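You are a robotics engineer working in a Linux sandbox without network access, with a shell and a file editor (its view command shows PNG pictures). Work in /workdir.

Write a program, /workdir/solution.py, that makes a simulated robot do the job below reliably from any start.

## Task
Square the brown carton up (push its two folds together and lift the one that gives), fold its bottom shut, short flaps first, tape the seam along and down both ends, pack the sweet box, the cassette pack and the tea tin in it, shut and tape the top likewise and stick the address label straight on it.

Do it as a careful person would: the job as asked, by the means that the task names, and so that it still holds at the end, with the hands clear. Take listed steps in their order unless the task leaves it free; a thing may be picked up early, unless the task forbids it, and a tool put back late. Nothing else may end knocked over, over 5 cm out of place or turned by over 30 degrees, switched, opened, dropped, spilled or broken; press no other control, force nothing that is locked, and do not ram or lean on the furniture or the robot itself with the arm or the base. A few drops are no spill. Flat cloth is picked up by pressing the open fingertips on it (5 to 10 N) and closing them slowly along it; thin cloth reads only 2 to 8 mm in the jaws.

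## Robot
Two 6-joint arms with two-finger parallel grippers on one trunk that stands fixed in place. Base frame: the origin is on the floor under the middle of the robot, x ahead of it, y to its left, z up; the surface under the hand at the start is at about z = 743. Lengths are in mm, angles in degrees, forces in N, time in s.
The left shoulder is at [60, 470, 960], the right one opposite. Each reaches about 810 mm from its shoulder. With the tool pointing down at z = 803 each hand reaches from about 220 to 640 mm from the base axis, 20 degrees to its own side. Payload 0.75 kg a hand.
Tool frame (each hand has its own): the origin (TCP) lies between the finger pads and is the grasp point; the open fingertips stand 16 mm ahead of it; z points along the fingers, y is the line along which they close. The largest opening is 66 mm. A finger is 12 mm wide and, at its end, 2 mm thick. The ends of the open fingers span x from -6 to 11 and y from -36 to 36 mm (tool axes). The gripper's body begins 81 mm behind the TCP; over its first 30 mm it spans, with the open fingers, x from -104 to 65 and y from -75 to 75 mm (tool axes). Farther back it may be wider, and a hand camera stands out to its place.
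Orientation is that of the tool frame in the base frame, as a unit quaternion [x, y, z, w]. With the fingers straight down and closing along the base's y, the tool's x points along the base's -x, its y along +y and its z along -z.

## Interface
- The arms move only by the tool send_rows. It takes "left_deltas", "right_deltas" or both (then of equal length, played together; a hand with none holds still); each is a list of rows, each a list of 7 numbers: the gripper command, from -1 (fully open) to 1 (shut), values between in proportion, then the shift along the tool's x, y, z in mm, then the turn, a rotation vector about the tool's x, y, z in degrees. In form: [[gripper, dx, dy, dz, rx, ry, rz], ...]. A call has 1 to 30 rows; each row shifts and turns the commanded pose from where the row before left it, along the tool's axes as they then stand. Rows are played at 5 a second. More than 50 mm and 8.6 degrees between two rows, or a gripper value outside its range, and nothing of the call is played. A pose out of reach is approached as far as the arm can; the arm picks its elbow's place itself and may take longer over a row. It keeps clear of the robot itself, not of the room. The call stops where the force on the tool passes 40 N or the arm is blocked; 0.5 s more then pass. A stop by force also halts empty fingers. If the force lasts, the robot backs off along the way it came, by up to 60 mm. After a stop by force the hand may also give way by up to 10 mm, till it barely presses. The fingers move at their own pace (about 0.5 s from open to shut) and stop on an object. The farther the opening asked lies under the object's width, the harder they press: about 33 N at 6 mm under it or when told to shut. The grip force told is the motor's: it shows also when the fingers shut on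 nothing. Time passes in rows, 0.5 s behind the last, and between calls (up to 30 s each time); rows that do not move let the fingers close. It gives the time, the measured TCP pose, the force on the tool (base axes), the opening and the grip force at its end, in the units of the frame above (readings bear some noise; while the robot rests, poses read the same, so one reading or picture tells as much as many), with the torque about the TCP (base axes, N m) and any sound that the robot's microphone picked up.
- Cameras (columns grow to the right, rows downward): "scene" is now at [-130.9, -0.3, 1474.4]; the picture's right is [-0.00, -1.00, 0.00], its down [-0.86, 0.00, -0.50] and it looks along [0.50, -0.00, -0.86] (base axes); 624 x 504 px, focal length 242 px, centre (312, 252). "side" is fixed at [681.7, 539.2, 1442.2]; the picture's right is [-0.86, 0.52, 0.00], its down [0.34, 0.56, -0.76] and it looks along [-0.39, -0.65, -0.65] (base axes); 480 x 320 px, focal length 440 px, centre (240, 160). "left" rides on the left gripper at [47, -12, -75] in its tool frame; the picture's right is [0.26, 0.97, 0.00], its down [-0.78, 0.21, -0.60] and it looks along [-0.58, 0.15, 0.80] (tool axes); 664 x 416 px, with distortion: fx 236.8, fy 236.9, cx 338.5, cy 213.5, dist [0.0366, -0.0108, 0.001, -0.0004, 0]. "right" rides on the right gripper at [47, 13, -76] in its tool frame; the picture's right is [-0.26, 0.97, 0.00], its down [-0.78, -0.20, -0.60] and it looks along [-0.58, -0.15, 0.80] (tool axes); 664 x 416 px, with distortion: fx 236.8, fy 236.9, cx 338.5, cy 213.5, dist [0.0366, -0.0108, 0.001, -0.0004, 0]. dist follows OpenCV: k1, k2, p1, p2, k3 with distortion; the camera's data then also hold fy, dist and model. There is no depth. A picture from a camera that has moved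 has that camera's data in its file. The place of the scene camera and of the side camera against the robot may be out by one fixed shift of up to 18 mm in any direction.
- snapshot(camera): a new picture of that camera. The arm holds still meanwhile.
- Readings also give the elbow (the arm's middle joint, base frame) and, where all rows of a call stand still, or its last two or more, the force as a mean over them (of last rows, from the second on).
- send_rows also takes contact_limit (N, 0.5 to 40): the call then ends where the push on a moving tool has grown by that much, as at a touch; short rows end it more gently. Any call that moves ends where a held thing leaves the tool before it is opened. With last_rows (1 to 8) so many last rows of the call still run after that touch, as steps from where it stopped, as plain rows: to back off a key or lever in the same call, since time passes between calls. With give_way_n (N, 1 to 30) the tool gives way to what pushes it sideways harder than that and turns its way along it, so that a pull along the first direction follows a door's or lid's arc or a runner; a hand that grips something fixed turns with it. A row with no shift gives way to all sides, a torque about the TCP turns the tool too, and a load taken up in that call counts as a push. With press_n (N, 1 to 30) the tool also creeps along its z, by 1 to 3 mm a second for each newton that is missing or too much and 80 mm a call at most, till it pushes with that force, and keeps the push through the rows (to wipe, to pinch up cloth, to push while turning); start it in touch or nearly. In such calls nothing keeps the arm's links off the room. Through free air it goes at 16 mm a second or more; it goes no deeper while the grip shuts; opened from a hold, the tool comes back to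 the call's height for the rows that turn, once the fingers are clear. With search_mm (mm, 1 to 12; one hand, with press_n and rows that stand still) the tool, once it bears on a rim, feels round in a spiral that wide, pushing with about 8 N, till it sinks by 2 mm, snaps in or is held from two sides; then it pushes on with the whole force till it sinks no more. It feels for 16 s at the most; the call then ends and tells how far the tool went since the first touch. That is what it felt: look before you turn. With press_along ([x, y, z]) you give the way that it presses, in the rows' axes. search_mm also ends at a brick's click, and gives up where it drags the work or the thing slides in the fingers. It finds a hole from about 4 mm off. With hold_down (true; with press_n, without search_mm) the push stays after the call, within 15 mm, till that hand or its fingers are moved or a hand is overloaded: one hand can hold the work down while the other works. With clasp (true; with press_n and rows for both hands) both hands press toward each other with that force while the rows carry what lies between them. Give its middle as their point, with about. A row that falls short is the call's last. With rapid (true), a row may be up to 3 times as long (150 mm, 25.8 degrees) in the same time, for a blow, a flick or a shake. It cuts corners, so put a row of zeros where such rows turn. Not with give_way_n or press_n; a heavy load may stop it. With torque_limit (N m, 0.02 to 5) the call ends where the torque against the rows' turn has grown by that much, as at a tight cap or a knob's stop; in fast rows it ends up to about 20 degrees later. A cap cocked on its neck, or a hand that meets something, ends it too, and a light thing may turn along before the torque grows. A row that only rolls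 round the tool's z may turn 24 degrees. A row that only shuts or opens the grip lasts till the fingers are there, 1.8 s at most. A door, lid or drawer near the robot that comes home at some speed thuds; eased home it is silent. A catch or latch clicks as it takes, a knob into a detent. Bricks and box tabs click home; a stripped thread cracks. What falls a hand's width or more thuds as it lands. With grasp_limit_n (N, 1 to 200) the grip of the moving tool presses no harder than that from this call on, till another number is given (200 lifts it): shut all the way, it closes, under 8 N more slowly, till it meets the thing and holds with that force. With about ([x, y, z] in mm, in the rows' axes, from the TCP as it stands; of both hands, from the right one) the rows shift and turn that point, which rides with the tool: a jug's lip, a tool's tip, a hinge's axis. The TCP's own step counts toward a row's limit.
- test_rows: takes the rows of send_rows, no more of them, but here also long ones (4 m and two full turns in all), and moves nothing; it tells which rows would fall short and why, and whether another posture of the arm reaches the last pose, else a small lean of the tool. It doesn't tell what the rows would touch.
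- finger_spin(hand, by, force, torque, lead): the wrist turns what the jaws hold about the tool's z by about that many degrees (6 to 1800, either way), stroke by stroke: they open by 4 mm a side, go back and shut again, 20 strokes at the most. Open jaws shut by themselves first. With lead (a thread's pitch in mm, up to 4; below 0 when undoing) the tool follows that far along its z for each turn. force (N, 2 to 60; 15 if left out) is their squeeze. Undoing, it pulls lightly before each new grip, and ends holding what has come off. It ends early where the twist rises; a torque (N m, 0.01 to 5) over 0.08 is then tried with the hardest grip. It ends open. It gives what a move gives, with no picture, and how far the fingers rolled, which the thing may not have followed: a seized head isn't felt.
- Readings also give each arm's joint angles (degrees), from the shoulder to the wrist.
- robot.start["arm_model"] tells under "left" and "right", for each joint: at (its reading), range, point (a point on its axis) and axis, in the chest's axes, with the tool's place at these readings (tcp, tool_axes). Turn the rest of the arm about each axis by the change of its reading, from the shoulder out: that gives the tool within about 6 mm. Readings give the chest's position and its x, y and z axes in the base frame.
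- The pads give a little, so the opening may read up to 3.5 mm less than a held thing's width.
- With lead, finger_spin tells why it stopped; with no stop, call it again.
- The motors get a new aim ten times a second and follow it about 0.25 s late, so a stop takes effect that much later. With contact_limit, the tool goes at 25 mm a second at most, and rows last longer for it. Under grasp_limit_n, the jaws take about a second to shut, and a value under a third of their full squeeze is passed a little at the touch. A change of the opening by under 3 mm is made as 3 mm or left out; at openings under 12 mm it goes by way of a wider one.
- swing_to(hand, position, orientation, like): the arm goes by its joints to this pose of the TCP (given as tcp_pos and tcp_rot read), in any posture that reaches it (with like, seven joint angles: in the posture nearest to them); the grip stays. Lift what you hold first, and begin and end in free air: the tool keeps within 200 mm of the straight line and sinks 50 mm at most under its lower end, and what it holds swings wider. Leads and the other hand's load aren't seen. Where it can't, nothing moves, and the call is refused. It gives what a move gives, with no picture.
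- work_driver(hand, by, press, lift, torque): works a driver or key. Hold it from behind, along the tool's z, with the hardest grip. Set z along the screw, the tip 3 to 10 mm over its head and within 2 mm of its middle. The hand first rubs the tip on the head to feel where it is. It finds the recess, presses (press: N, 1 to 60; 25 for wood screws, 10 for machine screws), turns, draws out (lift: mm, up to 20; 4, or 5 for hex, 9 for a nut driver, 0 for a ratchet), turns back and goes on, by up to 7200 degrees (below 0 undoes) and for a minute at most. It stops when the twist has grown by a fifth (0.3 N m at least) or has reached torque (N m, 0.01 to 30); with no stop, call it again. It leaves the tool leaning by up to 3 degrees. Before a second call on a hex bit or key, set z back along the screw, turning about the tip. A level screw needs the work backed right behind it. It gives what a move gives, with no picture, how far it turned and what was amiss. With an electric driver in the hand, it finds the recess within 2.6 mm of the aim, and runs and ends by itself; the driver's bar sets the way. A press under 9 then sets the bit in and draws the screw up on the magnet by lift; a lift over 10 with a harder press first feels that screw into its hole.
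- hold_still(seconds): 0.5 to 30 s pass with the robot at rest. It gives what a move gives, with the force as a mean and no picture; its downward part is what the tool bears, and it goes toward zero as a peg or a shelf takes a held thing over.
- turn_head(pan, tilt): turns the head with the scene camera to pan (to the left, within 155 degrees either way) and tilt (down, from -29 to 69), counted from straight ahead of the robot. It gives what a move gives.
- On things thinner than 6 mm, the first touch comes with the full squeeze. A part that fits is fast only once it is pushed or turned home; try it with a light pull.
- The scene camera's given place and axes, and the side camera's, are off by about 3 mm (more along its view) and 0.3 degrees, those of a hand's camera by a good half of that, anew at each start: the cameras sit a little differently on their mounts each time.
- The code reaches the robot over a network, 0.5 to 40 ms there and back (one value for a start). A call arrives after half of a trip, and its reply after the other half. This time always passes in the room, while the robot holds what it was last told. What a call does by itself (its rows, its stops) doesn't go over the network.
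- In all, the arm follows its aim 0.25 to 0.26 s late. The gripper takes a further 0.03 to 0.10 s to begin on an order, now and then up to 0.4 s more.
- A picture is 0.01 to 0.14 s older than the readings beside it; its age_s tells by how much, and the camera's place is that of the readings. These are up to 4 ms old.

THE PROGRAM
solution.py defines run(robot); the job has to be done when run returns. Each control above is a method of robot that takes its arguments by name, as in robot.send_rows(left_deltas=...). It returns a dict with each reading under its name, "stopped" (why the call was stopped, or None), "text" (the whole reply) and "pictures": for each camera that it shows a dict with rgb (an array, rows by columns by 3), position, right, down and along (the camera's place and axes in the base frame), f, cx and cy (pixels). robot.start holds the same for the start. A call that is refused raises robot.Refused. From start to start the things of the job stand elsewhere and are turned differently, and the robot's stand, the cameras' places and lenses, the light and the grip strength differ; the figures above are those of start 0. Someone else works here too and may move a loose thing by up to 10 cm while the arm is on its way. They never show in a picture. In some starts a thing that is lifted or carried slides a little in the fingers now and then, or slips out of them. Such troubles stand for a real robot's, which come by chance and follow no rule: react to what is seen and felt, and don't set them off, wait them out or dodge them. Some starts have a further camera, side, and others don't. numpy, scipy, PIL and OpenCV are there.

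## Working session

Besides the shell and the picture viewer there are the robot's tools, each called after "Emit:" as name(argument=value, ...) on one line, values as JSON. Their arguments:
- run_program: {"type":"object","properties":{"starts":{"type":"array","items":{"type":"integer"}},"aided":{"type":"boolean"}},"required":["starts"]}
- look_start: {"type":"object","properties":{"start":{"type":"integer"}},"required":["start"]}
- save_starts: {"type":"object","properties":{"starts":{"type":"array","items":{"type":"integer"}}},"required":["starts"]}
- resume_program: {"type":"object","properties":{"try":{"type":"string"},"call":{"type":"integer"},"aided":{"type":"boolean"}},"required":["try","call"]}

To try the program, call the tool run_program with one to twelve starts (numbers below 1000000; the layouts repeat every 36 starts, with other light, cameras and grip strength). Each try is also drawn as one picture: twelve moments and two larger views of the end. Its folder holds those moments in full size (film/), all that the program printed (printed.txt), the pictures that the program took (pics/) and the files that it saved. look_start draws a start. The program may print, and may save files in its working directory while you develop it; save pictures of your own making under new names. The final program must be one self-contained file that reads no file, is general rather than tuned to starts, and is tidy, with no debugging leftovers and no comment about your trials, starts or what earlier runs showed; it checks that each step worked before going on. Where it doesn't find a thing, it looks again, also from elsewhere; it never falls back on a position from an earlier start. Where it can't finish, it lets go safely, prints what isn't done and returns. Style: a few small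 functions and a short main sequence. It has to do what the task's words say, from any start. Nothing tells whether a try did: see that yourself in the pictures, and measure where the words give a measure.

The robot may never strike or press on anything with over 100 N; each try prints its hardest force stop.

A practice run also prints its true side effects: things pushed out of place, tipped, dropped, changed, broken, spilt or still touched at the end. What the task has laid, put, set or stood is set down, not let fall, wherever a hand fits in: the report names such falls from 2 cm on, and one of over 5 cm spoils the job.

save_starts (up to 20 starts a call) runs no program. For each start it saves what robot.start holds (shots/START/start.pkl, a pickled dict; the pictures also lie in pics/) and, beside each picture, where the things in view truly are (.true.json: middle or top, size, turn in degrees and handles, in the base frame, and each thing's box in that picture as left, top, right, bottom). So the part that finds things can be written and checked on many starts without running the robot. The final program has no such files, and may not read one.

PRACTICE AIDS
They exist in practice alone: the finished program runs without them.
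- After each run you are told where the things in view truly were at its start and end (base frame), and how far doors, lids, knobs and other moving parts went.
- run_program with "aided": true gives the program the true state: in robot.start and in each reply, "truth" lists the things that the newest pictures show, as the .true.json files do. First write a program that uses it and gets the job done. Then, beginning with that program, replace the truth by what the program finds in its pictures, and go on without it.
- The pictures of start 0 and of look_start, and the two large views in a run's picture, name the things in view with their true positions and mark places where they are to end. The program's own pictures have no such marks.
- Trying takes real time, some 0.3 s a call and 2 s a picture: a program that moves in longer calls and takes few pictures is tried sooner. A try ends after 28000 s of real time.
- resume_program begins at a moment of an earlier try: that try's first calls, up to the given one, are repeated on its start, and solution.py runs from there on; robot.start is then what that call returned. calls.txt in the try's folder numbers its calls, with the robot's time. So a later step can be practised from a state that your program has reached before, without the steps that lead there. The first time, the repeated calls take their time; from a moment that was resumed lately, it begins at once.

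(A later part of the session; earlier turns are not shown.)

```bash
cd /workdir && sed -i '24s/False,fl,False/False,fl[-1][1],False/' dev/dry2.py; FRESH=1 timeout 570 ./dall 2>&1 | tail -40 | cut -c1-110 | tr '\n' ';'; ./mk TRUTH=0 MAXF=6 DOG=3000
```

```text
0 ok (5) lab(0 -25 0) 10;1 ok (7) lab(0 -50 0) 15;2 ok (7) 7;3 ok (3) lab(0 -50 0) 10;4 ok (4) lab(0 -50 0) 9;5 ok (6) 7;6 ok (4) 7;7 ok (7) 8;8 ok (5) lab(0 -25 0) 12;9 ok (3)F 17;11 ok (4) 9;12 ok (6) shelve/r:-1 lab(0 -50 0) 11;13 ok (6) 7;14 ok (4) 8;15 ok (5) lab(0 -25 0) 11;16 ok (6) lab(0 -25 0) 8;17 ok (6) 7;18 ok (4) 9;19 ok (7) 8;20 ok (6) 7;21 ok (-1)F 23;22 ok (3) lab(0 -50 0) 9;23 ok (6) shelve/r:-3 8;24 ok (6) 7;25 ok (2) 12;26 ok (7) lab(0 -25 0) 10;27 ok (7) lab(0 -50 0) 14;28 ok (7) 8;29 ok (5) 8;30 ok (7) 7;31 ok (7) lab(0 -25 0) 11;32 ok (7) 7;33 ok (7) 8;34 ok (6) lab(0 -25 0) 8;35 ok (6) 7;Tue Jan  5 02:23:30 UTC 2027
```

Emit:
run_program(starts=[51,52,53,54,55,60,62,64,67,68,40,42], aided=true)

```text
start 51: the program ran to its end; ended at 1114 s after 526 calls; force stops 0; side effects: none; picture: runs/119_start51/film.png
truly, at the start (base frame, mm): brown carton middle [369.0, -318.0, 746.0], turned -101.0 degrees; sweet box middle [319.0, -130.0, 762.0], turned 11.0 degrees; brown carton inside top [323.0, -309.0, 822.0], turned -101.0 degrees; cassette pack middle [336.0, 0.0, 779.0], turned -149.0 degrees; tea tin middle [465.0, 123.0, 779.0], turned 87.0 degrees; address label middle [536.0, -101.0, 819.0], turned -101.0 degrees; brown carton back top flap middle [431.0, -483.0, 755.0], turned to 0.0 degrees (shut 90.0, open 0.0); brown carton front top flap middle [459.0, -336.0, 746.0], turned to 0.0 degrees (shut 90.0, open 0.0); brown carton back wall middle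 [341.0, -466.0, 755.0], turned to 178.0 degrees (shut 90.0, open 0.0); brown carton left top flap middle [462.0, -300.0, 752.0], turned to 0.0 degrees (shut 90.0, open 0.0); brown carton left wall middle [376.0, -284.0, 752.0], turned to 2.0 degrees (shut 90.0, open 0.0); brown carton back bottom flap middle [251.0, -448.0, 755.0], turned to 0.0 degrees (shut 90.0, open 0.0); brown carton front bottom flap middle [280.0, -301.0, 746.0], turned to 0.0 degrees (shut 90.0, open 0.0); brown carton left bottom flap middle [290.0, -267.0, 752.0], turned to 0.0 degrees (shut 90.0, open 0.0); brown carton leaflet middle [684.0, -475.0, 877.0], turned -101.0 degrees; label feeder middle [574.0, -108.0, 781.0], turned -101.0 degrees
truly, at the end (base frame, mm): brown carton middle [439.0, -137.0, 799.0], turned -50.0 degrees; address label middle [410.0, -169.0, 854.0], turned -139.0 degrees; red tape gun middle [313.0, -707.0, 773.0], turned -2.0 degrees; brown carton right top flap middle [428.0, -243.0, 848.0], turned to 89.9 degrees (shut 90.0, open 0.0); brown carton back top flap middle [351.0, -212.0, 852.0], turned to 90.2 degrees (shut 90.0, open 0.0); brown carton back wall middle [322.0, -237.0, 799.0], turned to 90.2 degrees (shut 90.0, open 0.0); brown carton right wall middle [453.0, -272.0, 799.0], turned to 89.8 degrees (shut 90.0, open 0.0); brown carton front top flap middle [410.0, -162.0, 852.0], turned to 90.3 degrees (shut 90.0, open 0.0); brown carton left top flap middle [333.0, -131.0, 848.0], turned to 89.9 degrees (shut 90.0, open 0.0); brown carton leaflet middle [684.0, -475.0, 877.0], turned -101.0 degrees
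truly, parts that move: brown carton back top flap turns from 90 (shut) to 0 (open) degrees: 0 at the start, -101.4 to 90.3 on the way, 90.2 at the end; brown carton front top flap turns from 90 (shut) to 0 (open) degrees: 0 at the start, -92 to 90.3 on the way, 90.3 at the end; brown carton back wall turns from 90 (shut) to 0 (open) degrees: 178 at the start, 45 to 178 on the way, 90.2 at the end; brown carton left top flap turns from 90 (shut) to 0 (open) degrees: 0 at the start, 0 to 97 on the way, 89.9 at the end; brown carton left wall turns from 90 (shut) to 0 (open) degrees: 2 at the start, 2 to 135 on the way, 89.8 at the end; brown carton back bottom flap turns from 90 (shut) to 0 (open) degrees: 0 at the start, -1.2 to 90.5 on the way, 90 at the end; brown carton front bottom flap turns from 90 (shut) to 0 (open) degrees: 0 at the start, -0.3 to 90.5 on the way, 90 at the end; brown carton left bottom flap turns from 90 (shut) to 0 (open) degrees: 0 at the start, 0 to 161.6 on the way, 89.7 at the end

start 52: the program ran to its end; ended at 1138 s after 553 calls; force stops 0; side effects: none; picture: runs/119_start52/film.png
truly, at the start (base frame, mm): brown carton middle [408.0, -167.0, 746.0], turned -87.0 degrees; sweet box middle [375.0, 65.0, 762.0], turned 169.0 degrees; brown carton inside top [361.0, -170.0, 823.0], turned -87.0 degrees; cassette pack middle [509.0, 180.0, 779.0], turned -112.0 degrees; tea tin middle [345.0, 160.0, 779.0], turned 25.0 degrees; address label middle [615.0, 27.0, 819.0], turned -95.0 degrees; brown carton left bottom flap middle [319.0, -137.0, 753.0], turned to 0.0 degrees (shut 90.0, open 0.0); brown carton front bottom flap middle [317.0, -172.0, 746.0], turned to 0.0 degrees (shut 90.0, open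 0.0); brown carton left wall middle [406.0, -132.0, 753.0], turned to 2.0 degrees (shut 90.0, open 0.0); brown carton back bottom flap middle [324.0, -322.0, 755.0], turned to 0.0 degrees (shut 90.0, open 0.0); brown carton back wall middle [416.0, -317.0, 755.0], turned to 178.0 degrees (shut 90.0, open 0.0); brown carton left top flap middle [494.0, -128.0, 753.0], turned to 0.0 degrees (shut 90.0, open 0.0); brown carton front top flap middle [499.0, -163.0, 746.0], turned to 0.0 degrees (shut 90.0, open 0.0); brown carton back top flap middle [507.0, -312.0, 755.0], turned to 0.0 degrees (shut 90.0, open 0.0); label feeder middle [653.0, 23.0, 782.0], turned -95.0 degrees
truly, at the end (base frame, mm): brown carton middle [456.0, -77.0, 799.0], turned -39.0 degrees; address label middle [437.0, -110.0, 854.0], turned -130.0 degrees; red tape gun middle [381.0, -504.0, 773.0], turned -2.0 degrees; brown carton back top flap middle [381.0, -165.0, 852.0], turned to 90.2 degrees (shut 90.0, open 0.0); brown carton back wall middle [357.0, -194.0, 799.0], turned to 89.3 degrees (shut 90.0, open 0.0); brown carton right top flap middle [464.0, -182.0, 849.0], turned to 90.0 degrees (shut 90.0, open 0.0); brown carton right wall middle [493.0, -206.0, 799.0], turned to 90.7 degrees (shut 90.0, open 0.0)
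truly, parts that move: brown carton left bottom flap turns from 90 (shut) to 0 (open) degrees: 0 at the start, 0 to 166.1 on the way, 89.7 at the end; brown carton front bottom flap turns from 90 (shut) to 0 (open) degrees: 0 at the start, -1.5 to 91.3 on the way, 90 at the end; brown carton left wall turns from 90 (shut) to 0 (open) degrees: 2 at the start, 2 to 135 on the way, 90.7 at the end; brown carton back bottom flap turns from 90 (shut) to 0 (open) degrees: 0 at the start, -1.4 to 91.3 on the way, 90 at the end; brown carton back wall turns from 90 (shut) to 0 (open) degrees: 178 at the start, 45 to 178 on the way, 89.3 at the end; brown carton left top flap turns from 90 (shut) to 0 (open) degrees: 0 at the start, 0 to 90.4 on the way, 90 at the end; brown carton front top flap turns from 90 (shut) to 0 (open) degrees: 0 at the start, -93 to 90.3 on the way, 90.3 at the end; brown carton back top flap turns from 90 (shut) to 0 (open) degrees: 0 at the start, -103 to 90.3 on the way, 90.2 at the end

start 53: the program ran to its end; ended at 1014 s after 485 calls; force stops 0; side effects: none; picture: runs/119_start53/film.png
truly, at the start (base frame, mm): brown carton middle [461.0, -183.0, 743.0], turned -89.0 degrees; sweet box middle [471.0, 110.0, 759.0], turned -56.0 degrees; brown carton inside top [414.0, -184.0, 820.0], turned -89.0 degrees; cassette pack middle [362.0, 55.0, 776.0], turned 76.0 degrees; tea tin middle [492.0, 245.0, 776.0], turned -9.0 degrees; address label middle [649.0, 89.0, 816.0], turned -73.0 degrees; brown carton left bottom flap middle [373.0, -150.0, 750.0], turned to 0.0 degrees (shut 90.0, open 0.0); brown carton front bottom flap middle [370.0, -185.0, 743.0], turned to 0.0 degrees (shut 90.0, open 0.0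); brown carton left wall middle [460.0, -148.0, 750.0], turned to 2.0 degrees (shut 90.0, open 0.0); brown carton back bottom flap middle [373.0, -335.0, 752.0], turned to 0.0 degrees (shut 90.0, open 0.0); brown carton back wall middle [464.0, -333.0, 752.0], turned to 178.0 degrees (shut 90.0, open 0.0); brown carton left top flap middle [548.0, -146.0, 750.0], turned to 0.0 degrees (shut 90.0, open 0.0); brown carton front top flap middle [552.0, -181.0, 743.0], turned to 0.0 degrees (shut 90.0, open 0.0); label feeder middle [685.0, 100.0, 779.0], turned -73.0 degrees; brown carton back top flap middle [556.0, -331.0, 752.0], turned to 0.0 degrees (shut 90.0, open 0.0)
truly, at the end (base frame, mm): brown carton middle [485.0, -49.0, 796.0], turned -39.0 degrees; address label middle [456.0, -80.0, 851.0], turned -128.0 degrees; brown carton back wall middle [387.0, -167.0, 796.0], turned to 89.2 degrees (shut 90.0, open 0.0); brown carton back top flap middle [411.0, -137.0, 849.0], turned to 90.2 degrees (shut 90.0, open 0.0)
truly, parts that move: brown carton left bottom flap turns from 90 (shut) to 0 (open) degrees: 0 at the start, 0 to 161.6 on the way, 89.7 at the end; brown carton front bottom flap turns from 90 (shut) to 0 (open) degrees: 0 at the start, -1.4 to 91.1 on the way, 90 at the end; brown carton left wall turns from 90 (shut) to 0 (open) degrees: 2 at the start, 2 to 135 on the way, 90.8 at the end; brown carton back bottom flap turns from 90 (shut) to 0 (open) degrees: 0 at the start, -1.4 to 91.1 on the way, 90 at the end; brown carton back wall turns from 90 (shut) to 0 (open) degrees: 178 at the start, 45 to 178 on the way, 89.2 at the end; brown carton left top flap turns from 90 (shut) to 0 (open) degrees: 0 at the start, 0 to 94.7 on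 the way, 90 at the end; brown carton front top flap turns from 90 (shut) to 0 (open) degrees: 0 at the start, -91.6 to 90.3 on the way, 90.3 at the end; brown carton back top flap turns from 90 (shut) to 0 (open) degrees: 0 at the start, -102.8 to 90.3 on the way, 90.2 at the end

start 54: the program ran to its end; ended at 1112 s after 536 calls; force stops 0; side effects: none; picture: runs/119_start54/film.png
truly, at the start (base frame, mm): brown carton middle [324.0, -134.0, 745.0], turned -80.0 degrees; sweet box middle [392.0, 78.0, 761.0], turned 1.0 degrees; brown carton inside top [278.0, -142.0, 822.0], turned -80.0 degrees; cassette pack middle [334.0, 205.0, 778.0], turned -168.0 degrees; tea tin middle [532.0, 314.0, 778.0], turned -45.0 degrees; address label middle [541.0, 151.0, 818.0], turned -109.0 degrees; brown carton left wall middle [318.0, -99.0, 752.0], turned to 2.0 degrees (shut 90.0, open 0.0); brown carton left top flap middle [404.0, -84.0, 752.0], turned to 0.0 degrees (shut 90.0, open 0.0); brown carton front top flap middle [414.0, -118.0, 745.0], turned to 0.0 degrees (shut 90.0, open 0.0); brown carton left bottom flap middle [232.0, -114.0, 752.0], turned to 0.0 degrees (shut 90.0, open 0.0); brown carton front bottom flap middle [234.0, -150.0, 745.0], turned to 0.0 degrees (shut 90.0, open 0.0); brown carton back wall middle [350.0, -282.0, 754.0], turned to 178.0 degrees (shut 90.0, open 0.0); brown carton back top flap middle [440.0, -266.0, 754.0], turned to 0.0 degrees (shut 90.0, open 0.0); brown carton back bottom flap middle [260.0, -297.0, 754.0], turned to 0.0 degrees (shut 90.0, open 0.0); label feeder middle [577.0, 139.0, 781.0], turned -109.0 degrees; brown carton leaflet middle [706.0, -181.0, 876.0], turned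 -83.0 degrees
truly, at the end (base frame, mm): brown carton middle [459.0, -47.0, 798.0], turned -39.0 degrees; address label middle [432.0, -82.0, 853.0], turned -129.0 degrees; red tape gun middle [388.0, -465.0, 772.0], turned 28.0 degrees; brown carton back wall middle [360.0, -165.0, 798.0], turned to 89.2 degrees (shut 90.0, open 0.0); brown carton back top flap middle [385.0, -135.0, 851.0], turned to 90.2 degrees (shut 90.0, open 0.0); brown carton right top flap middle [467.0, -152.0, 848.0], turned to 90.0 degrees (shut 90.0, open 0.0)
truly, parts that move: brown carton left wall turns from 90 (shut) to 0 (open) degrees: 2 at the start, 2 to 135 on the way, 90.8 at the end; brown carton left top flap turns from 90 (shut) to 0 (open) degrees: 0 at the start, 0 to 94.4 on the way, 90 at the end; brown carton front top flap turns from 90 (shut) to 0 (open) degrees: 0 at the start, -90.3 to 90.3 on the way, 90.3 at the end; brown carton left bottom flap turns from 90 (shut) to 0 (open) degrees: 0 at the start, 0 to 161.2 on the way, 89.7 at the end; brown carton front bottom flap turns from 90 (shut) to 0 (open) degrees: 0 at the start, 0 to 90.8 on the way, 90 at the end; brown carton back wall turns from 90 (shut) to 0 (open) degrees: 178 at the start, 45 to 178 on the way, 89.2 at the end; brown carton back top flap turns from 90 (shut) to 0 (open) degrees: 0 at the start, -101.1 to 90.3 on the way, 90.2 at the end; brown carton back bottom flap turns from 90 (shut) to 0 (open) degrees: 0 at the start, 0 to 90.7 on the way, 90 at the end

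start 55: the program ran to its end; ended at 1144 s after 566 calls; force stops 1, the hardest at 41 N; side effects: none; picture: runs/119_start55/film.png
truly, at the start (base frame, mm): brown carton middle [357.0, -69.0, 740.0], turned -75.0 degrees; sweet box middle [402.0, 111.0, 756.0], turned 166.0 degrees; brown carton inside top [312.0, -81.0, 816.0], turned -75.0 degrees; cassette pack middle [527.0, 364.0, 773.0], turned 175.0 degrees; tea tin middle [319.0, 251.0, 773.0], turned -9.0 degrees; address label middle [529.0, 218.0, 813.0], turned -104.0 degrees; brown carton left wall middle [348.0, -35.0, 746.0], turned to 2.0 degrees (shut 90.0, open 0.0); brown carton left bottom flap middle [264.0, -57.0, 746.0], turned to 0.0 degrees (shut 90.0, open 0.0); brown carton front bottom flap middle [269.0, -92.0, 740.0], turned to 0.0 degrees (shut 90.0, open 0.0); brown carton left top flap middle [433.0, -12.0, 746.0], turned to 0.0 degrees (shut 90.0, open 0.0); brown carton back wall middle [396.0, -214.0, 749.0], turned to 178.0 degrees (shut 90.0, open 0.0); brown carton front top flap middle [446.0, -45.0, 740.0], turned to 0.0 degrees (shut 90.0, open 0.0); brown carton back bottom flap middle [308.0, -237.0, 749.0], turned to 0.0 degrees (shut 90.0, open 0.0); brown carton back top flap middle [484.0, -190.0, 749.0], turned to 0.0 degrees (shut 90.0, open 0.0); label feeder middle [566.0, 209.0, 775.0], turned -104.0 degrees; red tape gun middle [479.0, -444.0, 767.0], turned 32.0 degrees
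truly, at the end (base frame, mm): brown carton middle [468.0, -62.0, 793.0], turned -44.0 degrees; address label middle [440.0, -94.0, 848.0], turned -135.0 degrees; red tape gun middle [487.0, -447.0, 767.0], turned 30.0 degrees; brown carton back top flap middle [386.0, -144.0, 846.0], turned to 90.2 degrees (shut 90.0, open 0.0); brown carton back wall middle [360.0, -171.0, 793.0], turned to 89.3 degrees (shut 90.0, open 0.0); brown carton right top flap middle [467.0, -168.0, 842.0], turned to 90.0 degrees (shut 90.0, open 0.0)
truly, parts that move: brown carton left wall turns from 90 (shut) to 0 (open) degrees: 2 at the start, 2 to 135 on the way, 90.7 at the end; brown carton left bottom flap turns from 90 (shut) to 0 (open) degrees: 0 at the start, 0 to 162.3 on the way, 89.7 at the end; brown carton front bottom flap turns from 90 (shut) to 0 (open) degrees: 0 at the start, 0 to 90.9 on the way, 90 at the end; brown carton left top flap turns from 90 (shut) to 0 (open) degrees: 0 at the start, 0 to 92.1 on the way, 90 at the end; brown carton back wall turns from 90 (shut) to 0 (open) degrees: 178 at the start, 45 to 178 on the way, 89.3 at the end; brown carton front top flap turns from 90 (shut) to 0 (open) degrees: 0 at the start, -93.9 to 90.3 on the way, 90.3 at the end; brown carton back bottom flap turns from 90 (shut) to 0 (open) degrees: 0 at the start, 0 to 90.9 on the way, 90 at the end; brown carton back top flap turns from 90 (shut) to 0 (open) degrees: 0 at the start, -104 to 90.3 on the way, 90.2 at the end

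start 60: the program ran to its end; ended at 1108 s after 544 calls; force stops 0; side effects: none; picture: runs/119_start60/film.png
truly, at the start (base frame, mm): brown carton middle [422.0, -130.0, 738.0], turned -92.0 degrees; sweet box middle [373.0, 61.0, 754.0], turned 0.0 degrees; brown carton inside top [375.0, -129.0, 815.0], turned -92.0 degrees; cassette pack middle [364.0, 234.0, 771.0], turned 50.0 degrees; tea tin middle [560.0, 239.0, 771.0], turned -143.0 degrees; address label middle [552.0, 111.0, 811.0], turned -92.0 degrees; brown carton left bottom flap middle [336.0, -93.0, 744.0], turned to 0.0 degrees (shut 90.0, open 0.0); brown carton front bottom flap middle [331.0, -128.0, 738.0], turned to 0.0 degrees (shut 90.0, open 0.0); brown carton left wall middle [423.0, -95.0, 744.0], turned to 2.0 degrees (shut 90.0, open 0.0); brown carton back bottom flap middle [326.0, -278.0, 747.0], turned to 0.0 degrees (shut 90.0, open 0.0); brown carton left top flap middle [510.0, -98.0, 744.0], turned to 0.0 degrees (shut 90.0, open 0.0); label feeder middle [590.0, 110.0, 774.0], turned -92.0 degrees; brown carton back wall middle [417.0, -280.0, 747.0], turned to 178.0 degrees (shut 90.0, open 0.0); brown carton front top flap middle [513.0, -133.0, 738.0], turned to 0.0 degrees (shut 90.0, open 0.0); brown carton back top flap middle [509.0, -283.0, 747.0], turned to 0.0 degrees (shut 90.0, open 0.0)
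truly, at the end (base frame, mm): brown carton middle [462.0, -45.0, 791.0], turned -39.0 degrees; address label middle [440.0, -81.0, 846.0], turned -129.0 degrees; red tape gun middle [429.0, -521.0, 765.0], turned 7.0 degrees; brown carton back top flap middle [389.0, -135.0, 844.0], turned to 90.2 degrees (shut 90.0, open 0.0); brown carton back wall middle [365.0, -165.0, 791.0], turned to 90.1 degrees (shut 90.0, open 0.0); brown carton right top flap middle [471.0, -151.0, 840.0], turned to 90.0 degrees (shut 90.0, open 0.0)
truly, parts that move: brown carton left bottom flap turns from 90 (shut) to 0 (open) degrees: 0 at the start, 0 to 161.7 on the way, 89.7 at the end; brown carton front bottom flap turns from 90 (shut) to 0 (open) degrees: 0 at the start, 0 to 90.7 on the way, 90 at the end; brown carton left wall turns from 90 (shut) to 0 (open) degrees: 2 at the start, 2 to 135 on the way, 89.9 at the end; brown carton back bottom flap turns from 90 (shut) to 0 (open) degrees: 0 at the start, 0 to 90.9 on the way, 90 at the end; brown carton left top flap turns from 90 (shut) to 0 (open) degrees: 0 at the start, 0 to 92.5 on the way, 90 at the end; brown carton back wall turns from 90 (shut) to 0 (open) degrees: 178 at the start, 45 to 178 on the way, 90.1 at the end; brown carton front top flap turns from 90 (shut) to 0 (open) degrees: 0 at the start, -93.9 to 90.3 on the way, 90.3 at the end; brown carton back top flap turns from 90 (shut) to 0 (open) degrees: 0 at the start, -99.1 to 90.3 on the way, 90.2 at the end

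start 62: the program ran to its end; ended at 1200 s after 559 calls; force stops 0; side effects: none; picture: runs/119_start62/film.png
truly, at the start (base frame, mm): brown carton middle [338.0, -277.0, 739.0], turned -101.0 degrees; sweet box middle [431.0, -60.0, 755.0], turned 0.0 degrees; brown carton inside top [292.0, -268.0, 816.0], turned -101.0 degrees; cassette pack middle [391.0, 48.0, 772.0], turned 159.0 degrees; tea tin middle [530.0, 141.0, 772.0], turned 170.0 degrees; address label middle [606.0, -59.0, 812.0], turned -92.0 degrees; brown carton left wall middle [345.0, -243.0, 746.0], turned to 2.0 degrees (shut 90.0, open 0.0); brown carton back wall middle [309.0, -424.0, 748.0], turned to 178.0 degrees (shut 90.0, open 0.0); brown carton left top flap middle [431.0, -260.0, 746.0], turned to 0.0 degrees (shut 90.0, open 0.0); brown carton front top flap middle [428.0, -295.0, 739.0], turned to 0.0 degrees (shut 90.0, open 0.0); brown carton left bottom flap middle [259.0, -226.0, 746.0], turned to 0.0 degrees (shut 90.0, open 0.0); brown carton front bottom flap middle [248.0, -259.0, 739.0], turned to 0.0 degrees (shut 90.0, open 0.0); brown carton back top flap middle [399.0, -442.0, 748.0], turned to 0.0 degrees (shut 90.0, open 0.0); brown carton back bottom flap middle [219.0, -406.0, 748.0], turned to 0.0 degrees (shut 90.0, open 0.0); label feeder middle [644.0, -60.0, 775.0], turned -92.0 degrees; red tape gun middle [341.0, -661.0, 766.0], turned 16.0 degrees
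truly, at the end (base frame, mm): brown carton middle [453.0, -79.0, 792.0], turned -40.0 degrees; address label middle [429.0, -108.0, 847.0], turned -131.0 degrees; red tape gun middle [342.0, -659.0, 766.0], turned 16.0 degrees; brown carton back top flap middle [377.0, -165.0, 846.0], turned to 90.0 degrees (shut 90.0, open 0.0); brown carton back wall middle [352.0, -194.0, 792.0], turned to 89.3 degrees (shut 90.0, open 0.0); brown carton right top flap middle [459.0, -184.0, 842.0], turned to 89.8 degrees (shut 90.0, open 0.0); brown carton right wall middle [488.0, -209.0, 792.0], turned to 90.7 degrees (shut 90.0, open 0.0)
truly, parts that move: brown carton left wall turns from 90 (shut) to 0 (open) degrees: 2 at the start, 2 to 135 on the way, 90.7 at the end; brown carton back wall turns from 90 (shut) to 0 (open) degrees: 178 at the start, 45 to 178 on the way, 89.3 at the end; brown carton left top flap turns from 90 (shut) to 0 (open) degrees: 0 at the start, 0 to 93 on the way, 89.8 at the end; brown carton front top flap turns from 90 (shut) to 0 (open) degrees: 0 at the start, -93 to 90.3 on the way, 90.1 at the end; brown carton left bottom flap turns from 90 (shut) to 0 (open) degrees: 0 at the start, 0 to 164.5 on the way, 89.7 at the end; brown carton front bottom flap turns from 90 (shut) to 0 (open) degrees: 0 at the start, -1.5 to 90.6 on the way, 90 at the end; brown carton back top flap turns from 90 (shut) to 0 (open) degrees: 0 at the start, -102.9 to 90.3 on the way, 90 at the end; brown carton back bottom flap turns from 90 (shut) to 0 (open) degrees: 0 at the start, -1.5 to 90.6 on the way, 90 at the end

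start 64: the program ran to its end; ended at 1144 s after 550 calls; force stops 0; side effects: none; picture: runs/119_start64/film.png
truly, at the start (base frame, mm): brown carton middle [410.0, -155.0, 738.0], turned -97.0 degrees; sweet box middle [378.0, 40.0, 754.0], turned -5.0 degrees; brown carton inside top [364.0, -150.0, 815.0], turned -97.0 degrees; cassette pack middle [358.0, 217.0, 771.0], turned 132.0 degrees; tea tin middle [526.0, 212.0, 771.0], turned 23.0 degrees; address label middle [561.0, 73.0, 811.0], turned -97.0 degrees; brown carton left bottom flap middle [328.0, -110.0, 744.0], turned to 0.0 degrees (shut 90.0, open 0.0); brown carton front bottom flap middle [320.0, -145.0, 738.0], turned to 0.0 degrees (shut 90.0, open 0.0); label feeder middle [599.0, 69.0, 774.0], turned -97.0 degrees; brown carton left wall middle [415.0, -121.0, 744.0], turned to 2.0 degrees (shut 90.0, open 0.0); brown carton back bottom flap middle [302.0, -294.0, 747.0], turned to 0.0 degrees (shut 90.0, open 0.0); brown carton back wall middle [393.0, -304.0, 747.0], turned to 178.0 degrees (shut 90.0, open 0.0); brown carton left top flap middle [501.0, -131.0, 744.0], turned to 0.0 degrees (shut 90.0, open 0.0); brown carton front top flap middle [501.0, -166.0, 738.0], turned to 0.0 degrees (shut 90.0, open 0.0); brown carton back top flap middle [484.0, -315.0, 747.0], turned to 0.0 degrees (shut 90.0, open 0.0)
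truly, at the end (base frame, mm): brown carton middle [462.0, -66.0, 791.0], turned -42.0 degrees; address label middle [440.0, -97.0, 846.0], turned -132.0 degrees; red tape gun middle [381.0, -541.0, 765.0], turned 3.0 degrees; brown carton back top flap middle [382.0, -150.0, 844.0], turned to 90.2 degrees (shut 90.0, open 0.0); brown carton back wall middle [357.0, -178.0, 791.0], turned to 89.2 degrees (shut 90.0, open 0.0); brown carton right top flap middle [464.0, -171.0, 840.0], turned to 90.0 degrees (shut 90.0, open 0.0); brown carton right wall middle [492.0, -197.0, 791.0], turned to 90.8 degrees (shut 90.0, open 0.0)
truly, parts that move: brown carton left bottom flap turns from 90 (shut) to 0 (open) degrees: 0 at the start, 0 to 159.8 on the way, 89.7 at the end; brown carton front bottom flap turns from 90 (shut) to 0 (open) degrees: 0 at the start, 0 to 91 on the way, 90 at the end; brown carton left wall turns from 90 (shut) to 0 (open) degrees: 2 at the start, 2 to 135 on the way, 90.8 at the end; brown carton back bottom flap turns from 90 (shut) to 0 (open) degrees: 0 at the start, 0 to 91.1 on the way, 90 at the end; brown carton back wall turns from 90 (shut) to 0 (open) degrees: 178 at the start, 45 to 178 on the way, 89.2 at the end; brown carton left top flap turns from 90 (shut) to 0 (open) degrees: 0 at the start, 0 to 91.5 on the way, 90 at the end; brown carton front top flap turns from 90 (shut) to 0 (open) degrees: 0 at the start, -94.4 to 90.3 on the way, 90.3 at the end; brown carton back top flap turns from 90 (shut) to 0 (open) degrees: 0 at the start, -102.8 to 90.3 on the way, 90.2 at the end

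start 67: the program ran to its end; ended at 1096 s after 535 calls; force stops 0; side effects: none; picture: runs/119_start67/film.png
truly, at the start (base frame, mm): sweet box middle [381.0, -95.0, 767.0], turned -5.0 degrees; brown carton inside top [418.0, -290.0, 827.0], turned -113.0 degrees; cassette pack middle [375.0, 6.0, 784.0], turned -135.0 degrees; tea tin middle [613.0, 43.0, 784.0], turned 45.0 degrees; address label middle [565.0, -62.0, 824.0], turned -97.0 degrees; brown carton back wall middle [402.0, -446.0, 760.0], turned to 178.0 degrees (shut 90.0, open 0.0); brown carton back bottom flap middle [318.0, -410.0, 760.0], turned to 0.0 degrees (shut 90.0, open 0.0); brown carton back top flap middle [486.0, -482.0, 760.0], turned to 0.0 degrees (shut 90.0, open 0.0); brown carton front bottom flap middle [377.0, -272.0, 751.0], turned to 0.0 degrees (shut 90.0, open 0.0); brown carton left wall middle [475.0, -276.0, 757.0], turned to 2.0 degrees (shut 90.0, open 0.0); brown carton left bottom flap middle [394.0, -241.0, 757.0], turned to 0.0 degrees (shut 90.0, open 0.0); brown carton front top flap middle [545.0, -344.0, 751.0], turned to 0.0 degrees (shut 90.0, open 0.0); brown carton left top flap middle [555.0, -310.0, 757.0], turned to 0.0 degrees (shut 90.0, open 0.0); red tape gun middle [377.0, -680.0, 778.0], turned 3.0 degrees; brown carton leaflet middle [736.0, -427.0, 882.0], turned -97.0 degrees
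truly, at the end (base frame, mm): brown carton middle [427.0, -72.0, 804.0], turned -39.0 degrees; address label middle [404.0, -104.0, 859.0], turned -128.0 degrees; red tape gun middle [377.0, -682.0, 778.0], turned 1.0 degrees; brown carton back top flap middle [353.0, -161.0, 857.0], turned to 90.2 degrees (shut 90.0, open 0.0); brown carton back wall middle [329.0, -191.0, 804.0], turned to 89.4 degrees (shut 90.0, open 0.0); brown carton right top flap middle [436.0, -177.0, 853.0], turned to 89.9 degrees (shut 90.0, open 0.0); brown carton right wall middle [465.0, -202.0, 804.0], turned to 90.6 degrees (shut 90.0, open 0.0)
truly, parts that move: brown carton back wall turns from 90 (shut) to 0 (open) degrees: 178 at the start, 45 to 178 on the way, 89.4 at the end; brown carton back bottom flap turns from 90 (shut) to 0 (open) degrees: 0 at the start, -1.3 to 91.1 on the way, 90 at the end; brown carton back top flap turns from 90 (shut) to 0 (open) degrees: 0 at the start, -101.6 to 90.3 on the way, 90.2 at the end; brown carton front bottom flap turns from 90 (shut) to 0 (open) degrees: 0 at the start, -0.2 to 90.9 on the way, 90 at the end; brown carton left wall turns from 90 (shut) to 0 (open) degrees: 2 at the start, 2 to 135 on the way, 90.6 at the end; brown carton left bottom flap turns from 90 (shut) to 0 (open) degrees: 0 at the start, 0 to 160.6 on the way, 89.7 at the end; brown carton front top flap turns from 90 (shut) to 0 (open) degrees: 0 at the start, -98.8 to 90.3 on the way, 90.3 at the end; brown carton left top flap turns from 90 (shut) to 0 (open) degrees: 0 at the start, 0 to 92.3 on the way, 89.9 at the end

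start 68: the program ran to its end; ended at 1199 s after 569 calls; force stops 0; side effects: none; picture: runs/119_start68/film.png
truly, at the start (base frame, mm): brown carton middle [407.0, -139.0, 736.0], turned -109.0 degrees; sweet box middle [306.0, 100.0, 752.0], turned -111.0 degrees; brown carton inside top [363.0, -124.0, 813.0], turned -109.0 degrees; cassette pack middle [360.0, 294.0, 769.0], turned 103.0 degrees; tea tin middle [433.0, 174.0, 769.0], turned 24.0 degrees; address label middle [553.0, 121.0, 809.0], turned -90.0 degrees; brown carton left wall middle [419.0, -106.0, 742.0], turned to 2.0 degrees (shut 90.0, open 0.0); brown carton back wall middle [357.0, -281.0, 745.0], turned to 178.0 degrees (shut 90.0, open 0.0); brown carton front bottom flap middle [321.0, -109.0, 736.0], turned to 0.0 degrees (shut 90.0, open 0.0); brown carton left bottom flap middle [337.0, -77.0, 742.0], turned to 0.0 degrees (shut 90.0, open 0.0); brown carton back bottom flap middle [271.0, -250.0, 745.0], turned to 0.0 degrees (shut 90.0, open 0.0); brown carton front top flap middle [493.0, -170.0, 736.0], turned to 0.0 degrees (shut 90.0, open 0.0); brown carton left top flap middle [501.0, -135.0, 742.0], turned to 0.0 degrees (shut 90.0, open 0.0); brown carton back top flap middle [444.0, -311.0, 745.0], turned to 0.0 degrees (shut 90.0, open 0.0); brown carton leaflet middle [664.0, -202.0, 867.0], turned -99.0 degrees; label feeder middle [591.0, 121.0, 772.0], turned -90.0 degrees
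truly, at the end (base frame, mm): brown carton middle [456.0, -54.0, 789.0], turned -40.0 degrees; address label middle [434.0, -86.0, 844.0], turned -130.0 degrees; red tape gun middle [376.0, -547.0, 763.0], turned 8.0 degrees; brown carton back top flap middle [380.0, -141.0, 842.0], turned to 90.2 degrees (shut 90.0, open 0.0); brown carton back wall middle [355.0, -171.0, 789.0], turned to 89.2 degrees (shut 90.0, open 0.0); brown carton right top flap middle [463.0, -159.0, 838.0], turned to 89.9 degrees (shut 90.0, open 0.0)
truly, parts that move: brown carton left wall turns from 90 (shut) to 0 (open) degrees: 2 at the start, 2 to 135 on the way, 90.8 at the end; brown carton back wall turns from 90 (shut) to 0 (open) degrees: 178 at the start, 45 to 178 on the way, 89.2 at the end; brown carton front bottom flap turns from 90 (shut) to 0 (open) degrees: 0 at the start, 0 to 90.9 on the way, 90 at the end; brown carton left bottom flap turns from 90 (shut) to 0 (open) degrees: 0 at the start, 0 to 160.2 on the way, 89.7 at the end; brown carton back bottom flap turns from 90 (shut) to 0 (open) degrees: 0 at the start, 0 to 90.8 on the way, 90 at the end; brown carton front top flap turns from 90 (shut) to 0 (open) degrees: 0 at the start, -90.3 to 90.3 on the way, 90.3 at the end; brown carton left top flap turns from 90 (shut) to 0 (open) degrees: 0 at the start, 0 to 96 on the way, 89.9 at the end; brown carton back top flap turns from 90 (shut) to 0 (open) degrees: 0 at the start, -99.4 to 90.3 on the way, 90.2 at the end

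start 40: the program ran to its end; ended at 1065 s after 509 calls; force stops 0; side effects: none; picture: runs/119_start40/film.png
truly, at the start (base frame, mm): brown carton middle [428.0, -281.0, 752.0], turned -89.0 degrees; sweet box middle [436.0, -117.0, 768.0], turned -12.0 degrees; brown carton inside top [381.0, -281.0, 828.0], turned -89.0 degrees; cassette pack middle [489.0, 169.0, 785.0], turned 93.0 degrees; tea tin middle [345.0, 106.0, 785.0], turned -19.0 degrees; address label middle [548.0, -34.0, 825.0], turned -89.0 degrees; label feeder middle [586.0, -34.0, 787.0], turned -89.0 degrees; brown carton left bottom flap middle [340.0, -247.0, 758.0], turned to 0.0 degrees (shut 90.0, open 0.0); brown carton front bottom flap middle [337.0, -282.0, 752.0], turned to 0.0 degrees (shut 90.0, open 0.0); brown carton left wall middle [428.0, -246.0, 758.0], turned to 2.0 degrees (shut 90.0, open 0.0); brown carton left top flap middle [515.0, -244.0, 758.0], turned to 0.0 degrees (shut 90.0, open 0.0); brown carton back bottom flap middle [339.0, -432.0, 761.0], turned to 0.0 degrees (shut 90.0, open 0.0); brown carton front top flap middle [519.0, -280.0, 752.0], turned to 0.0 degrees (shut 90.0, open 0.0); brown carton back wall middle [430.0, -431.0, 761.0], turned to 178.0 degrees (shut 90.0, open 0.0); brown carton right bottom flap middle [343.0, -467.0, 754.0], turned to -0.0 degrees (shut 90.0, open 0.0); brown carton right wall middle [431.0, -466.0, 754.0], turned to 2.0 degrees (shut 90.0, open 0.0)
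truly, at the end (base frame, mm): brown carton middle [454.0, -97.0, 805.0], turned -38.0 degrees; address label middle [426.0, -128.0, 860.0], turned -131.0 degrees; red tape gun middle [453.0, -672.0, 779.0], turned 10.0 degrees; brown carton back top flap middle [380.0, -186.0, 858.0], turned to 90.2 degrees (shut 90.0, open 0.0); brown carton back wall middle [356.0, -216.0, 805.0], turned to 89.2 degrees (shut 90.0, open 0.0); brown carton right top flap middle [463.0, -202.0, 854.0], turned to 89.9 degrees (shut 90.0, open 0.0); brown carton right wall middle [493.0, -226.0, 805.0], turned to 90.8 degrees (shut 90.0, open 0.0)
truly, parts that move: brown carton left bottom flap turns from 90 (shut) to 0 (open) degrees: 0 at the start, 0 to 165.7 on the way, 89.7 at the end; brown carton front bottom flap turns from 90 (shut) to 0 (open) degrees: 0 at the start, 0 to 90.7 on the way, 90 at the end; brown carton left wall turns from 90 (shut) to 0 (open) degrees: 2 at the start, 2 to 135 on the way, 90.8 at the end; brown carton left top flap turns from 90 (shut) to 0 (open) degrees: 0 at the start, 0 to 90 on the way, 89.9 at the end; brown carton back bottom flap turns from 90 (shut) to 0 (open) degrees: 0 at the start, 0 to 90.8 on the way, 90 at the end; brown carton front top flap turns from 90 (shut) to 0 (open) degrees: 0 at the start, -89.8 to 90.3 on the way, 90.2 at the end; brown carton back wall turns from 90 (shut) to 0 (open) degrees: 178 at the start, 45 to 178 on the way, 89.2 at the end; brown carton right bottom flap turns from 90 (shut) to 0 (open) degrees: -0 at the start, -0 to 154.8 on the way, 89.7 at the end

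start 42: the program ran to its end; ended at 1384 s after 670 calls; force stops 0; side effects: none; picture: runs/119_start42/film.png
truly, at the start (base frame, mm): sweet box middle [343.0, 151.0, 749.0], turned 77.0 degrees; brown carton inside top [429.0, -83.0, 809.0], turned -114.0 degrees; cassette pack middle [528.0, 166.0, 766.0], turned 12.0 degrees; tea tin middle [500.0, 90.0, 766.0], turned -102.0 degrees; address label middle [621.0, 80.0, 806.0], turned -94.0 degrees; brown carton back bottom flap middle [328.0, -202.0, 742.0], turned to 0.0 degrees (shut 90.0, open 0.0); brown carton front bottom flap middle [389.0, -65.0, 732.0], turned to 0.0 degrees (shut 90.0, open 0.0); brown carton left bottom flap middle [406.0, -35.0, 739.0], turned to 0.0 degrees (shut 90.0, open 0.0); brown carton back wall middle [411.0, -239.0, 742.0], turned to 178.0 degrees (shut 90.0, open 0.0); brown carton left wall middle [486.0, -70.0, 739.0], turned to 2.0 degrees (shut 90.0, open 0.0); brown carton right wall middle [397.0, -272.0, 735.0], turned to 2.0 degrees (shut 90.0, open 0.0); brown carton back top flap middle [495.0, -276.0, 742.0], turned to 0.0 degrees (shut 90.0, open 0.0); brown carton front top flap middle [556.0, -139.0, 732.0], turned to 0.0 degrees (shut 90.0, open 0.0); brown carton left top flap middle [566.0, -106.0, 739.0], turned to 0.0 degrees (shut 90.0, open 0.0); brown carton right top flap middle [477.0, -307.0, 735.0], turned to -0.0 degrees (shut 90.0, open 0.0); label feeder middle [659.0, 77.0, 768.0], turned -94.0 degrees
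truly, at the end (base frame, mm): brown carton middle [460.0, -50.0, 786.0], turned -39.0 degrees; address label middle [435.0, -85.0, 841.0], turned -131.0 degrees; red tape gun middle [510.0, -559.0, 760.0], turned -8.0 degrees; brown carton back top flap middle [385.0, -138.0, 839.0], turned to 90.2 degrees (shut 90.0, open 0.0); brown carton back wall middle [361.0, -167.0, 786.0], turned to 89.2 degrees (shut 90.0, open 0.0); brown carton right top flap middle [468.0, -155.0, 835.0], turned to 89.9 degrees (shut 90.0, open 0.0)
truly, parts that move: brown carton back bottom flap turns from 90 (shut) to 0 (open) degrees: 0 at the start, -1.5 to 90.8 on the way, 90 at the end; brown carton front bottom flap turns from 90 (shut) to 0 (open) degrees: 0 at the start, -1.2 to 90.8 on the way, 90 at the end; brown carton left bottom flap turns from 90 (shut) to 0 (open) degrees: 0 at the start, 0 to 163.2 on the way, 89.7 at the end; brown carton back wall turns from 90 (shut) to 0 (open) degrees: 178 at the start, 45 to 178 on the way, 89.2 at the end; brown carton left wall turns from 90 (shut) to 0 (open) degrees: 2 at the start, 2 to 135 on the way, 90.8 at the end; brown carton right wall turns from 90 (shut) to 0 (open) degrees: 2 at the start, 2 to 135 on the way, 90.8 at the end; brown carton back top flap turns from 90 (shut) to 0 (open) degrees: 0 at the start, -98 to 90.3 on the way, 90.2 at the end; brown carton front top flap turns from 90 (shut) to 0 (open) degrees: 0 at the start, -89.2 to 90.3 on the way, 90.3 at the end
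```

```bash
cd /workdir && sed -i "s/^print(s\[/s=re.sub(r'g\\\\([-\\\\d ]*\\\\) ','',s); s=re.sub(r'(\\\\d+:\\\\w+@\\\\d+ )+(\\\\d+:\\\\w+@\\\\d+)',r'\\\\2',s)\nprint(s[/" o2; W=900 ./o2
```

```text
== 119_start40
0:survey@1 cass(2 -4 0) tape(5 6 0) feed(0 -5 -1) leaf(0 -4 0) plan 3 3:shelve@86 o9 held sweet slid (3 -1 -3) err (-8 -5 -6) 8:square@115 [o14 cart moved 26] 9:roll@137 r(-9 -7 -1) 13:roll@259 r(-15 2 -5) 15:pack@306 o41 held sweet slid (-3 0 -2) err (-9 3 4) 17:pack@342 o49 held tea t slid (-1 -2 -4) err (-8 4 2) 24:park@502 cpu 105 t 1065.0 
== 119_start42
0:survey@1 cass(-2 -4 -1) tape(-6 0 -1) feed(-4 -3 0) plan 6 3:shelve@83 [92 left] FAILED the cassette pack is not where it should be shelve pick rise [seek 0.50 None] [seek 0.87 None] o9 sought casse (531 171 13 0) None [527.0, 177.0, 766.0] 12.0 0 8:square@165 [o21 cart moved 25] 9:roll@196 r(-2 -3 -1) 11:tape@226 o34 held tape slid (-1 3 -3) err (5 2 -7) o35 held tape slid (14 -4 -5) err (-5 4 -9) [gaps 22 (52 10)] FAILED the tape has gaps tape o42 held tape slid (1 2 -1) err (8 3 -8) [353 refused ] o43 held tape slid (-8 0 7) err (-3 6 -11) 13:roll@385 r(1 1 -1) 14:bend@404 o51 carto (90) (1 0 -5 1) (412 -117 -44) err (0) (9 0 0 -1) (-19 4 1 0) 19:tape@530 o79 held tape slid (-3 -1 0) err (8 0 -6) o80 held tape slid (-7 2 6) err (-2 4 -9) 24:park@663 cpu 136 t 1384.3 
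== 119_start51
0:survey@1 tape(4 0 0) cart(4 3 0) plan 6 8:square@129 [o16 cart moved 27] 9:roll@149 r(2 4 2) 10:bend@165 [175 left] [176 left] 13:roll@274 r(-3 2 -1) 24:park@519 cpu 107 t 1114.3 
== 119_start52
0:survey@1 tape(5 3 1) leaf(2 4 0) plan 7 9:roll@148 r(-1 -1 1) 10:bend@164 [flaps (3 90 -7 90) (3 95 -7 64)] FAILED the flaps do not stay folded bend check_flaps o21 carto (87) (-1 102 -1 102) (379 -128 -88) err (-1) (4 -7 -4 -37) (-2 2 0 0) 11:tape@196 o23 carto (87) (-1 105 -1 105) (379 -125 -88) err (2) (2 -15 -3 -25) (-1 4 0 0) o26 carto (90) (91 103 51 103) (416 -109 -42) err (1) (0 -12 -1 -24) (0 1 1 0) o27 carto (90) (91 103 51 103) (416 -109 -42) err (-1) (-1 0 0 -24) (0 3 0 0) o28 carto (90) (91 105 91 105) (416 -109 -42) err (-2) (-2 -2 0 -26) (1 2 0 0) o30 carto (90) (91 102 91 105) (416 -109 -43) err (-1) (2 0 3 -26) (-1 2 0 0) 13:roll@289 r(-1 -3 -1) 24:park@546 cpu 111 t 1137.7 
== 119_start53
0:survey@1 plan 7 9:roll@132 r(-1 -2 0) 13:roll@252 r(-6 -2 -1) 24:park@479 cpu 101 t 1014.2 
== 119_start54
0:survey@1 tea (4 -2 0) leaf(-3 -5 -1) plan 6 9:roll@159 r(-1 1 0) 11:tape@189 [flaps (88 90 90 92) (88 89 90 72)] o30 carto (89) (91 89 91 98) (414 -108 -41) err (0) (-5 0 -1 -26) (-3 -2 0 0) o31 held tape slid (6 -1 -6) err (10 -4 -4) 13:roll@280 r(-3 -1 -1) 19:tape@405 o65 held tape slid (3 -1 -4) err (8 -6 0) 24:park@529 cpu 105 t 1112.2 
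== 119_start55
0:survey@1 swee(-1 4 0) cass(-1 5 0) tea (-1 5 0) tape(4 4 0) feed(0 4 1) leaf(0 5 0) plan 7 8:square@117 !! 126  7 (left hand):  at 41 N (the rea [-2.4, 2.3, 7.3] [0.0, -1.4, 9.9] FAILED  7 (left hand):  a square ground ground 9:roll@154 r(-2 -4 0) 11:tape@187 [233 refused ] 13:roll@283 r(-2 -1 0) 19:tape@406 [454 left] FAILED the tape gun is not where it should be fetch_gun bring approach [seek 0.70 None] [seek 0.98 None] o61 sought tape (520 -516 23 0) None [518.0, -520.0, 767.0] 23.0 0 [491 refused ] 24:park@559 cpu 138 t 1143.8 
== 119_start60
0:survey@1 tea (0 -5 0) tape(-6 -5 0) feed(0 -6 0) cart(-5 -4 -1) leaf(-2 -9 -1) plan 3 9:roll@133 r(-1 -1 -1) 10:bend@150 [161 left] [162 left] 11:tape@167 [flaps (91 85 49 84) (1 92 50 96)] FAILED the flaps do not stay folded tape shut check_flaps o23 carto (88) (53 92 51 94) (430 -95 -41) err (2) (-56 -1 -1 2) (-2 -6 -1 0) o29 held tape slid (-5 3 -1) err (9 -4 -9) o30 held tape slid (4 -1 2) err (-4 10 -9) 13:roll@278 r(-4 1 0) 14:bend@298 o38 carto (92) (1 1 -7 1) (416 -116 -43) err (-2) (0 -1 0 -1) (-24 4 2 0) 19:tape@422 o66 held tape slid (-7 1 2) err (7 -4 -6) o67 held tape slid (4 -2 3) err (-5 7 -6) 24:park@537 cpu 110 t 1108.2 
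== 119_start62
0:survey@1 tape(4 2 1) cart(5 3 0) plan 7 2:shelve@71 o5 sweet (465 -23 179) err (-18 -22 -4 0) [o6 swee moved 79] FAILED the right hand does not get at the sweet box shelve pick approach 9:roll@167 r(-1 -2 0) 13:roll@288 r(-4 -3 -1) 19:tape@411 [476 left] FAILED the tape gun is not where it should be return_gun put reach [seek 0.88 None] [seek 1.05 None] o66 sought tape (357 -692 39 0) None [354.0, -695.0, 766.0] 38.0 0 24:park@552 cpu 133 t 1199.8 
== 119_start64
0:survey@1 tape(-4 -3 0) leaf(1 -5 0) plan 7 2:shelve@69 FAILED the tea tin is not where it should be shelve pick rise [seek 0.68 None] [seek 0.91 None] o6 sought tea t (462 195 30 0) None [461.0, 196.0, 771.0] 24.0 0 8:square@163 [o20 cart moved 29] 9:roll@183 r(-2 2 -1) 11:tape@214 o34 held tape slid (-2 0 1) err (-4 8 -4) 13:roll@307 r(-3 1 0) 24:park@543 cpu 120 t 1143.7 
== 119_start67
0:survey@1 tape(5 0 -1) plan 7 9:roll@146 r(-3 -1 0) 11:tape@177 [223 refused ] 13:roll@276 r(-5 0 -1) 19:tape@400 [448 refused ] 24:park@528 cpu 110 t 1095.9 
== 119_start68
0:survey@1 tape(5 1 0) plan 6 2:shelve@67 [75 left] FAILED the tea tin is not where it should be shelve pick rise [seek 0.63 (90, 0)] [seek 0.82 (90, 0)] o6 sought tea t (494 174 90 0) (90, 0) [493.0, 174.0, 761.0] 88.0 89 9:roll@183 r(0 1 1) 13:roll@308 r(-2 -1 1) 19:tape@432 [flaps (87 91 89 89) (87 89 89 45)] o66 carto (89) (90 89 90 90) (407 -114 -40) err (1) (0 0 1 -45) (-1 0 0 0) 24:park@562 cpu 124 t 1199.3 
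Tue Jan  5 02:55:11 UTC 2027
```

```bash
cd /workdir && cp -r src bak/src119 && wc -l src/*.py && cat mkfinal && ls runs | tail -15
```

```text
   190 src/p1_math.py
   126 src/p2_shapes.py
   204 src/p3_vision.py
   275 src/p4_arms.py
   271 src/p5_cell.py
   315 src/p6_ways.py
   127 src/p7_plan.py
   361 src/p8_steps.py
    40 src/p9_main.py
  1909 total
#!/usr/bin/env python3
import glob
src='\n\n\n'.join(open(f).read().strip('\n') for f in sorted(glob.glob('/workdir/src/p*.py')))+'\n'
compile(src,'s','exec'); open('/workdir/solution.py','w').write(src); print(len(src.splitlines()),'lines')
118_start47
118_start48
118_start49
119_start40
119_start42
119_start51
119_start52
119_start53
119_start54
119_start55
119_start60
119_start62
119_start64
119_start67
119_start68
```

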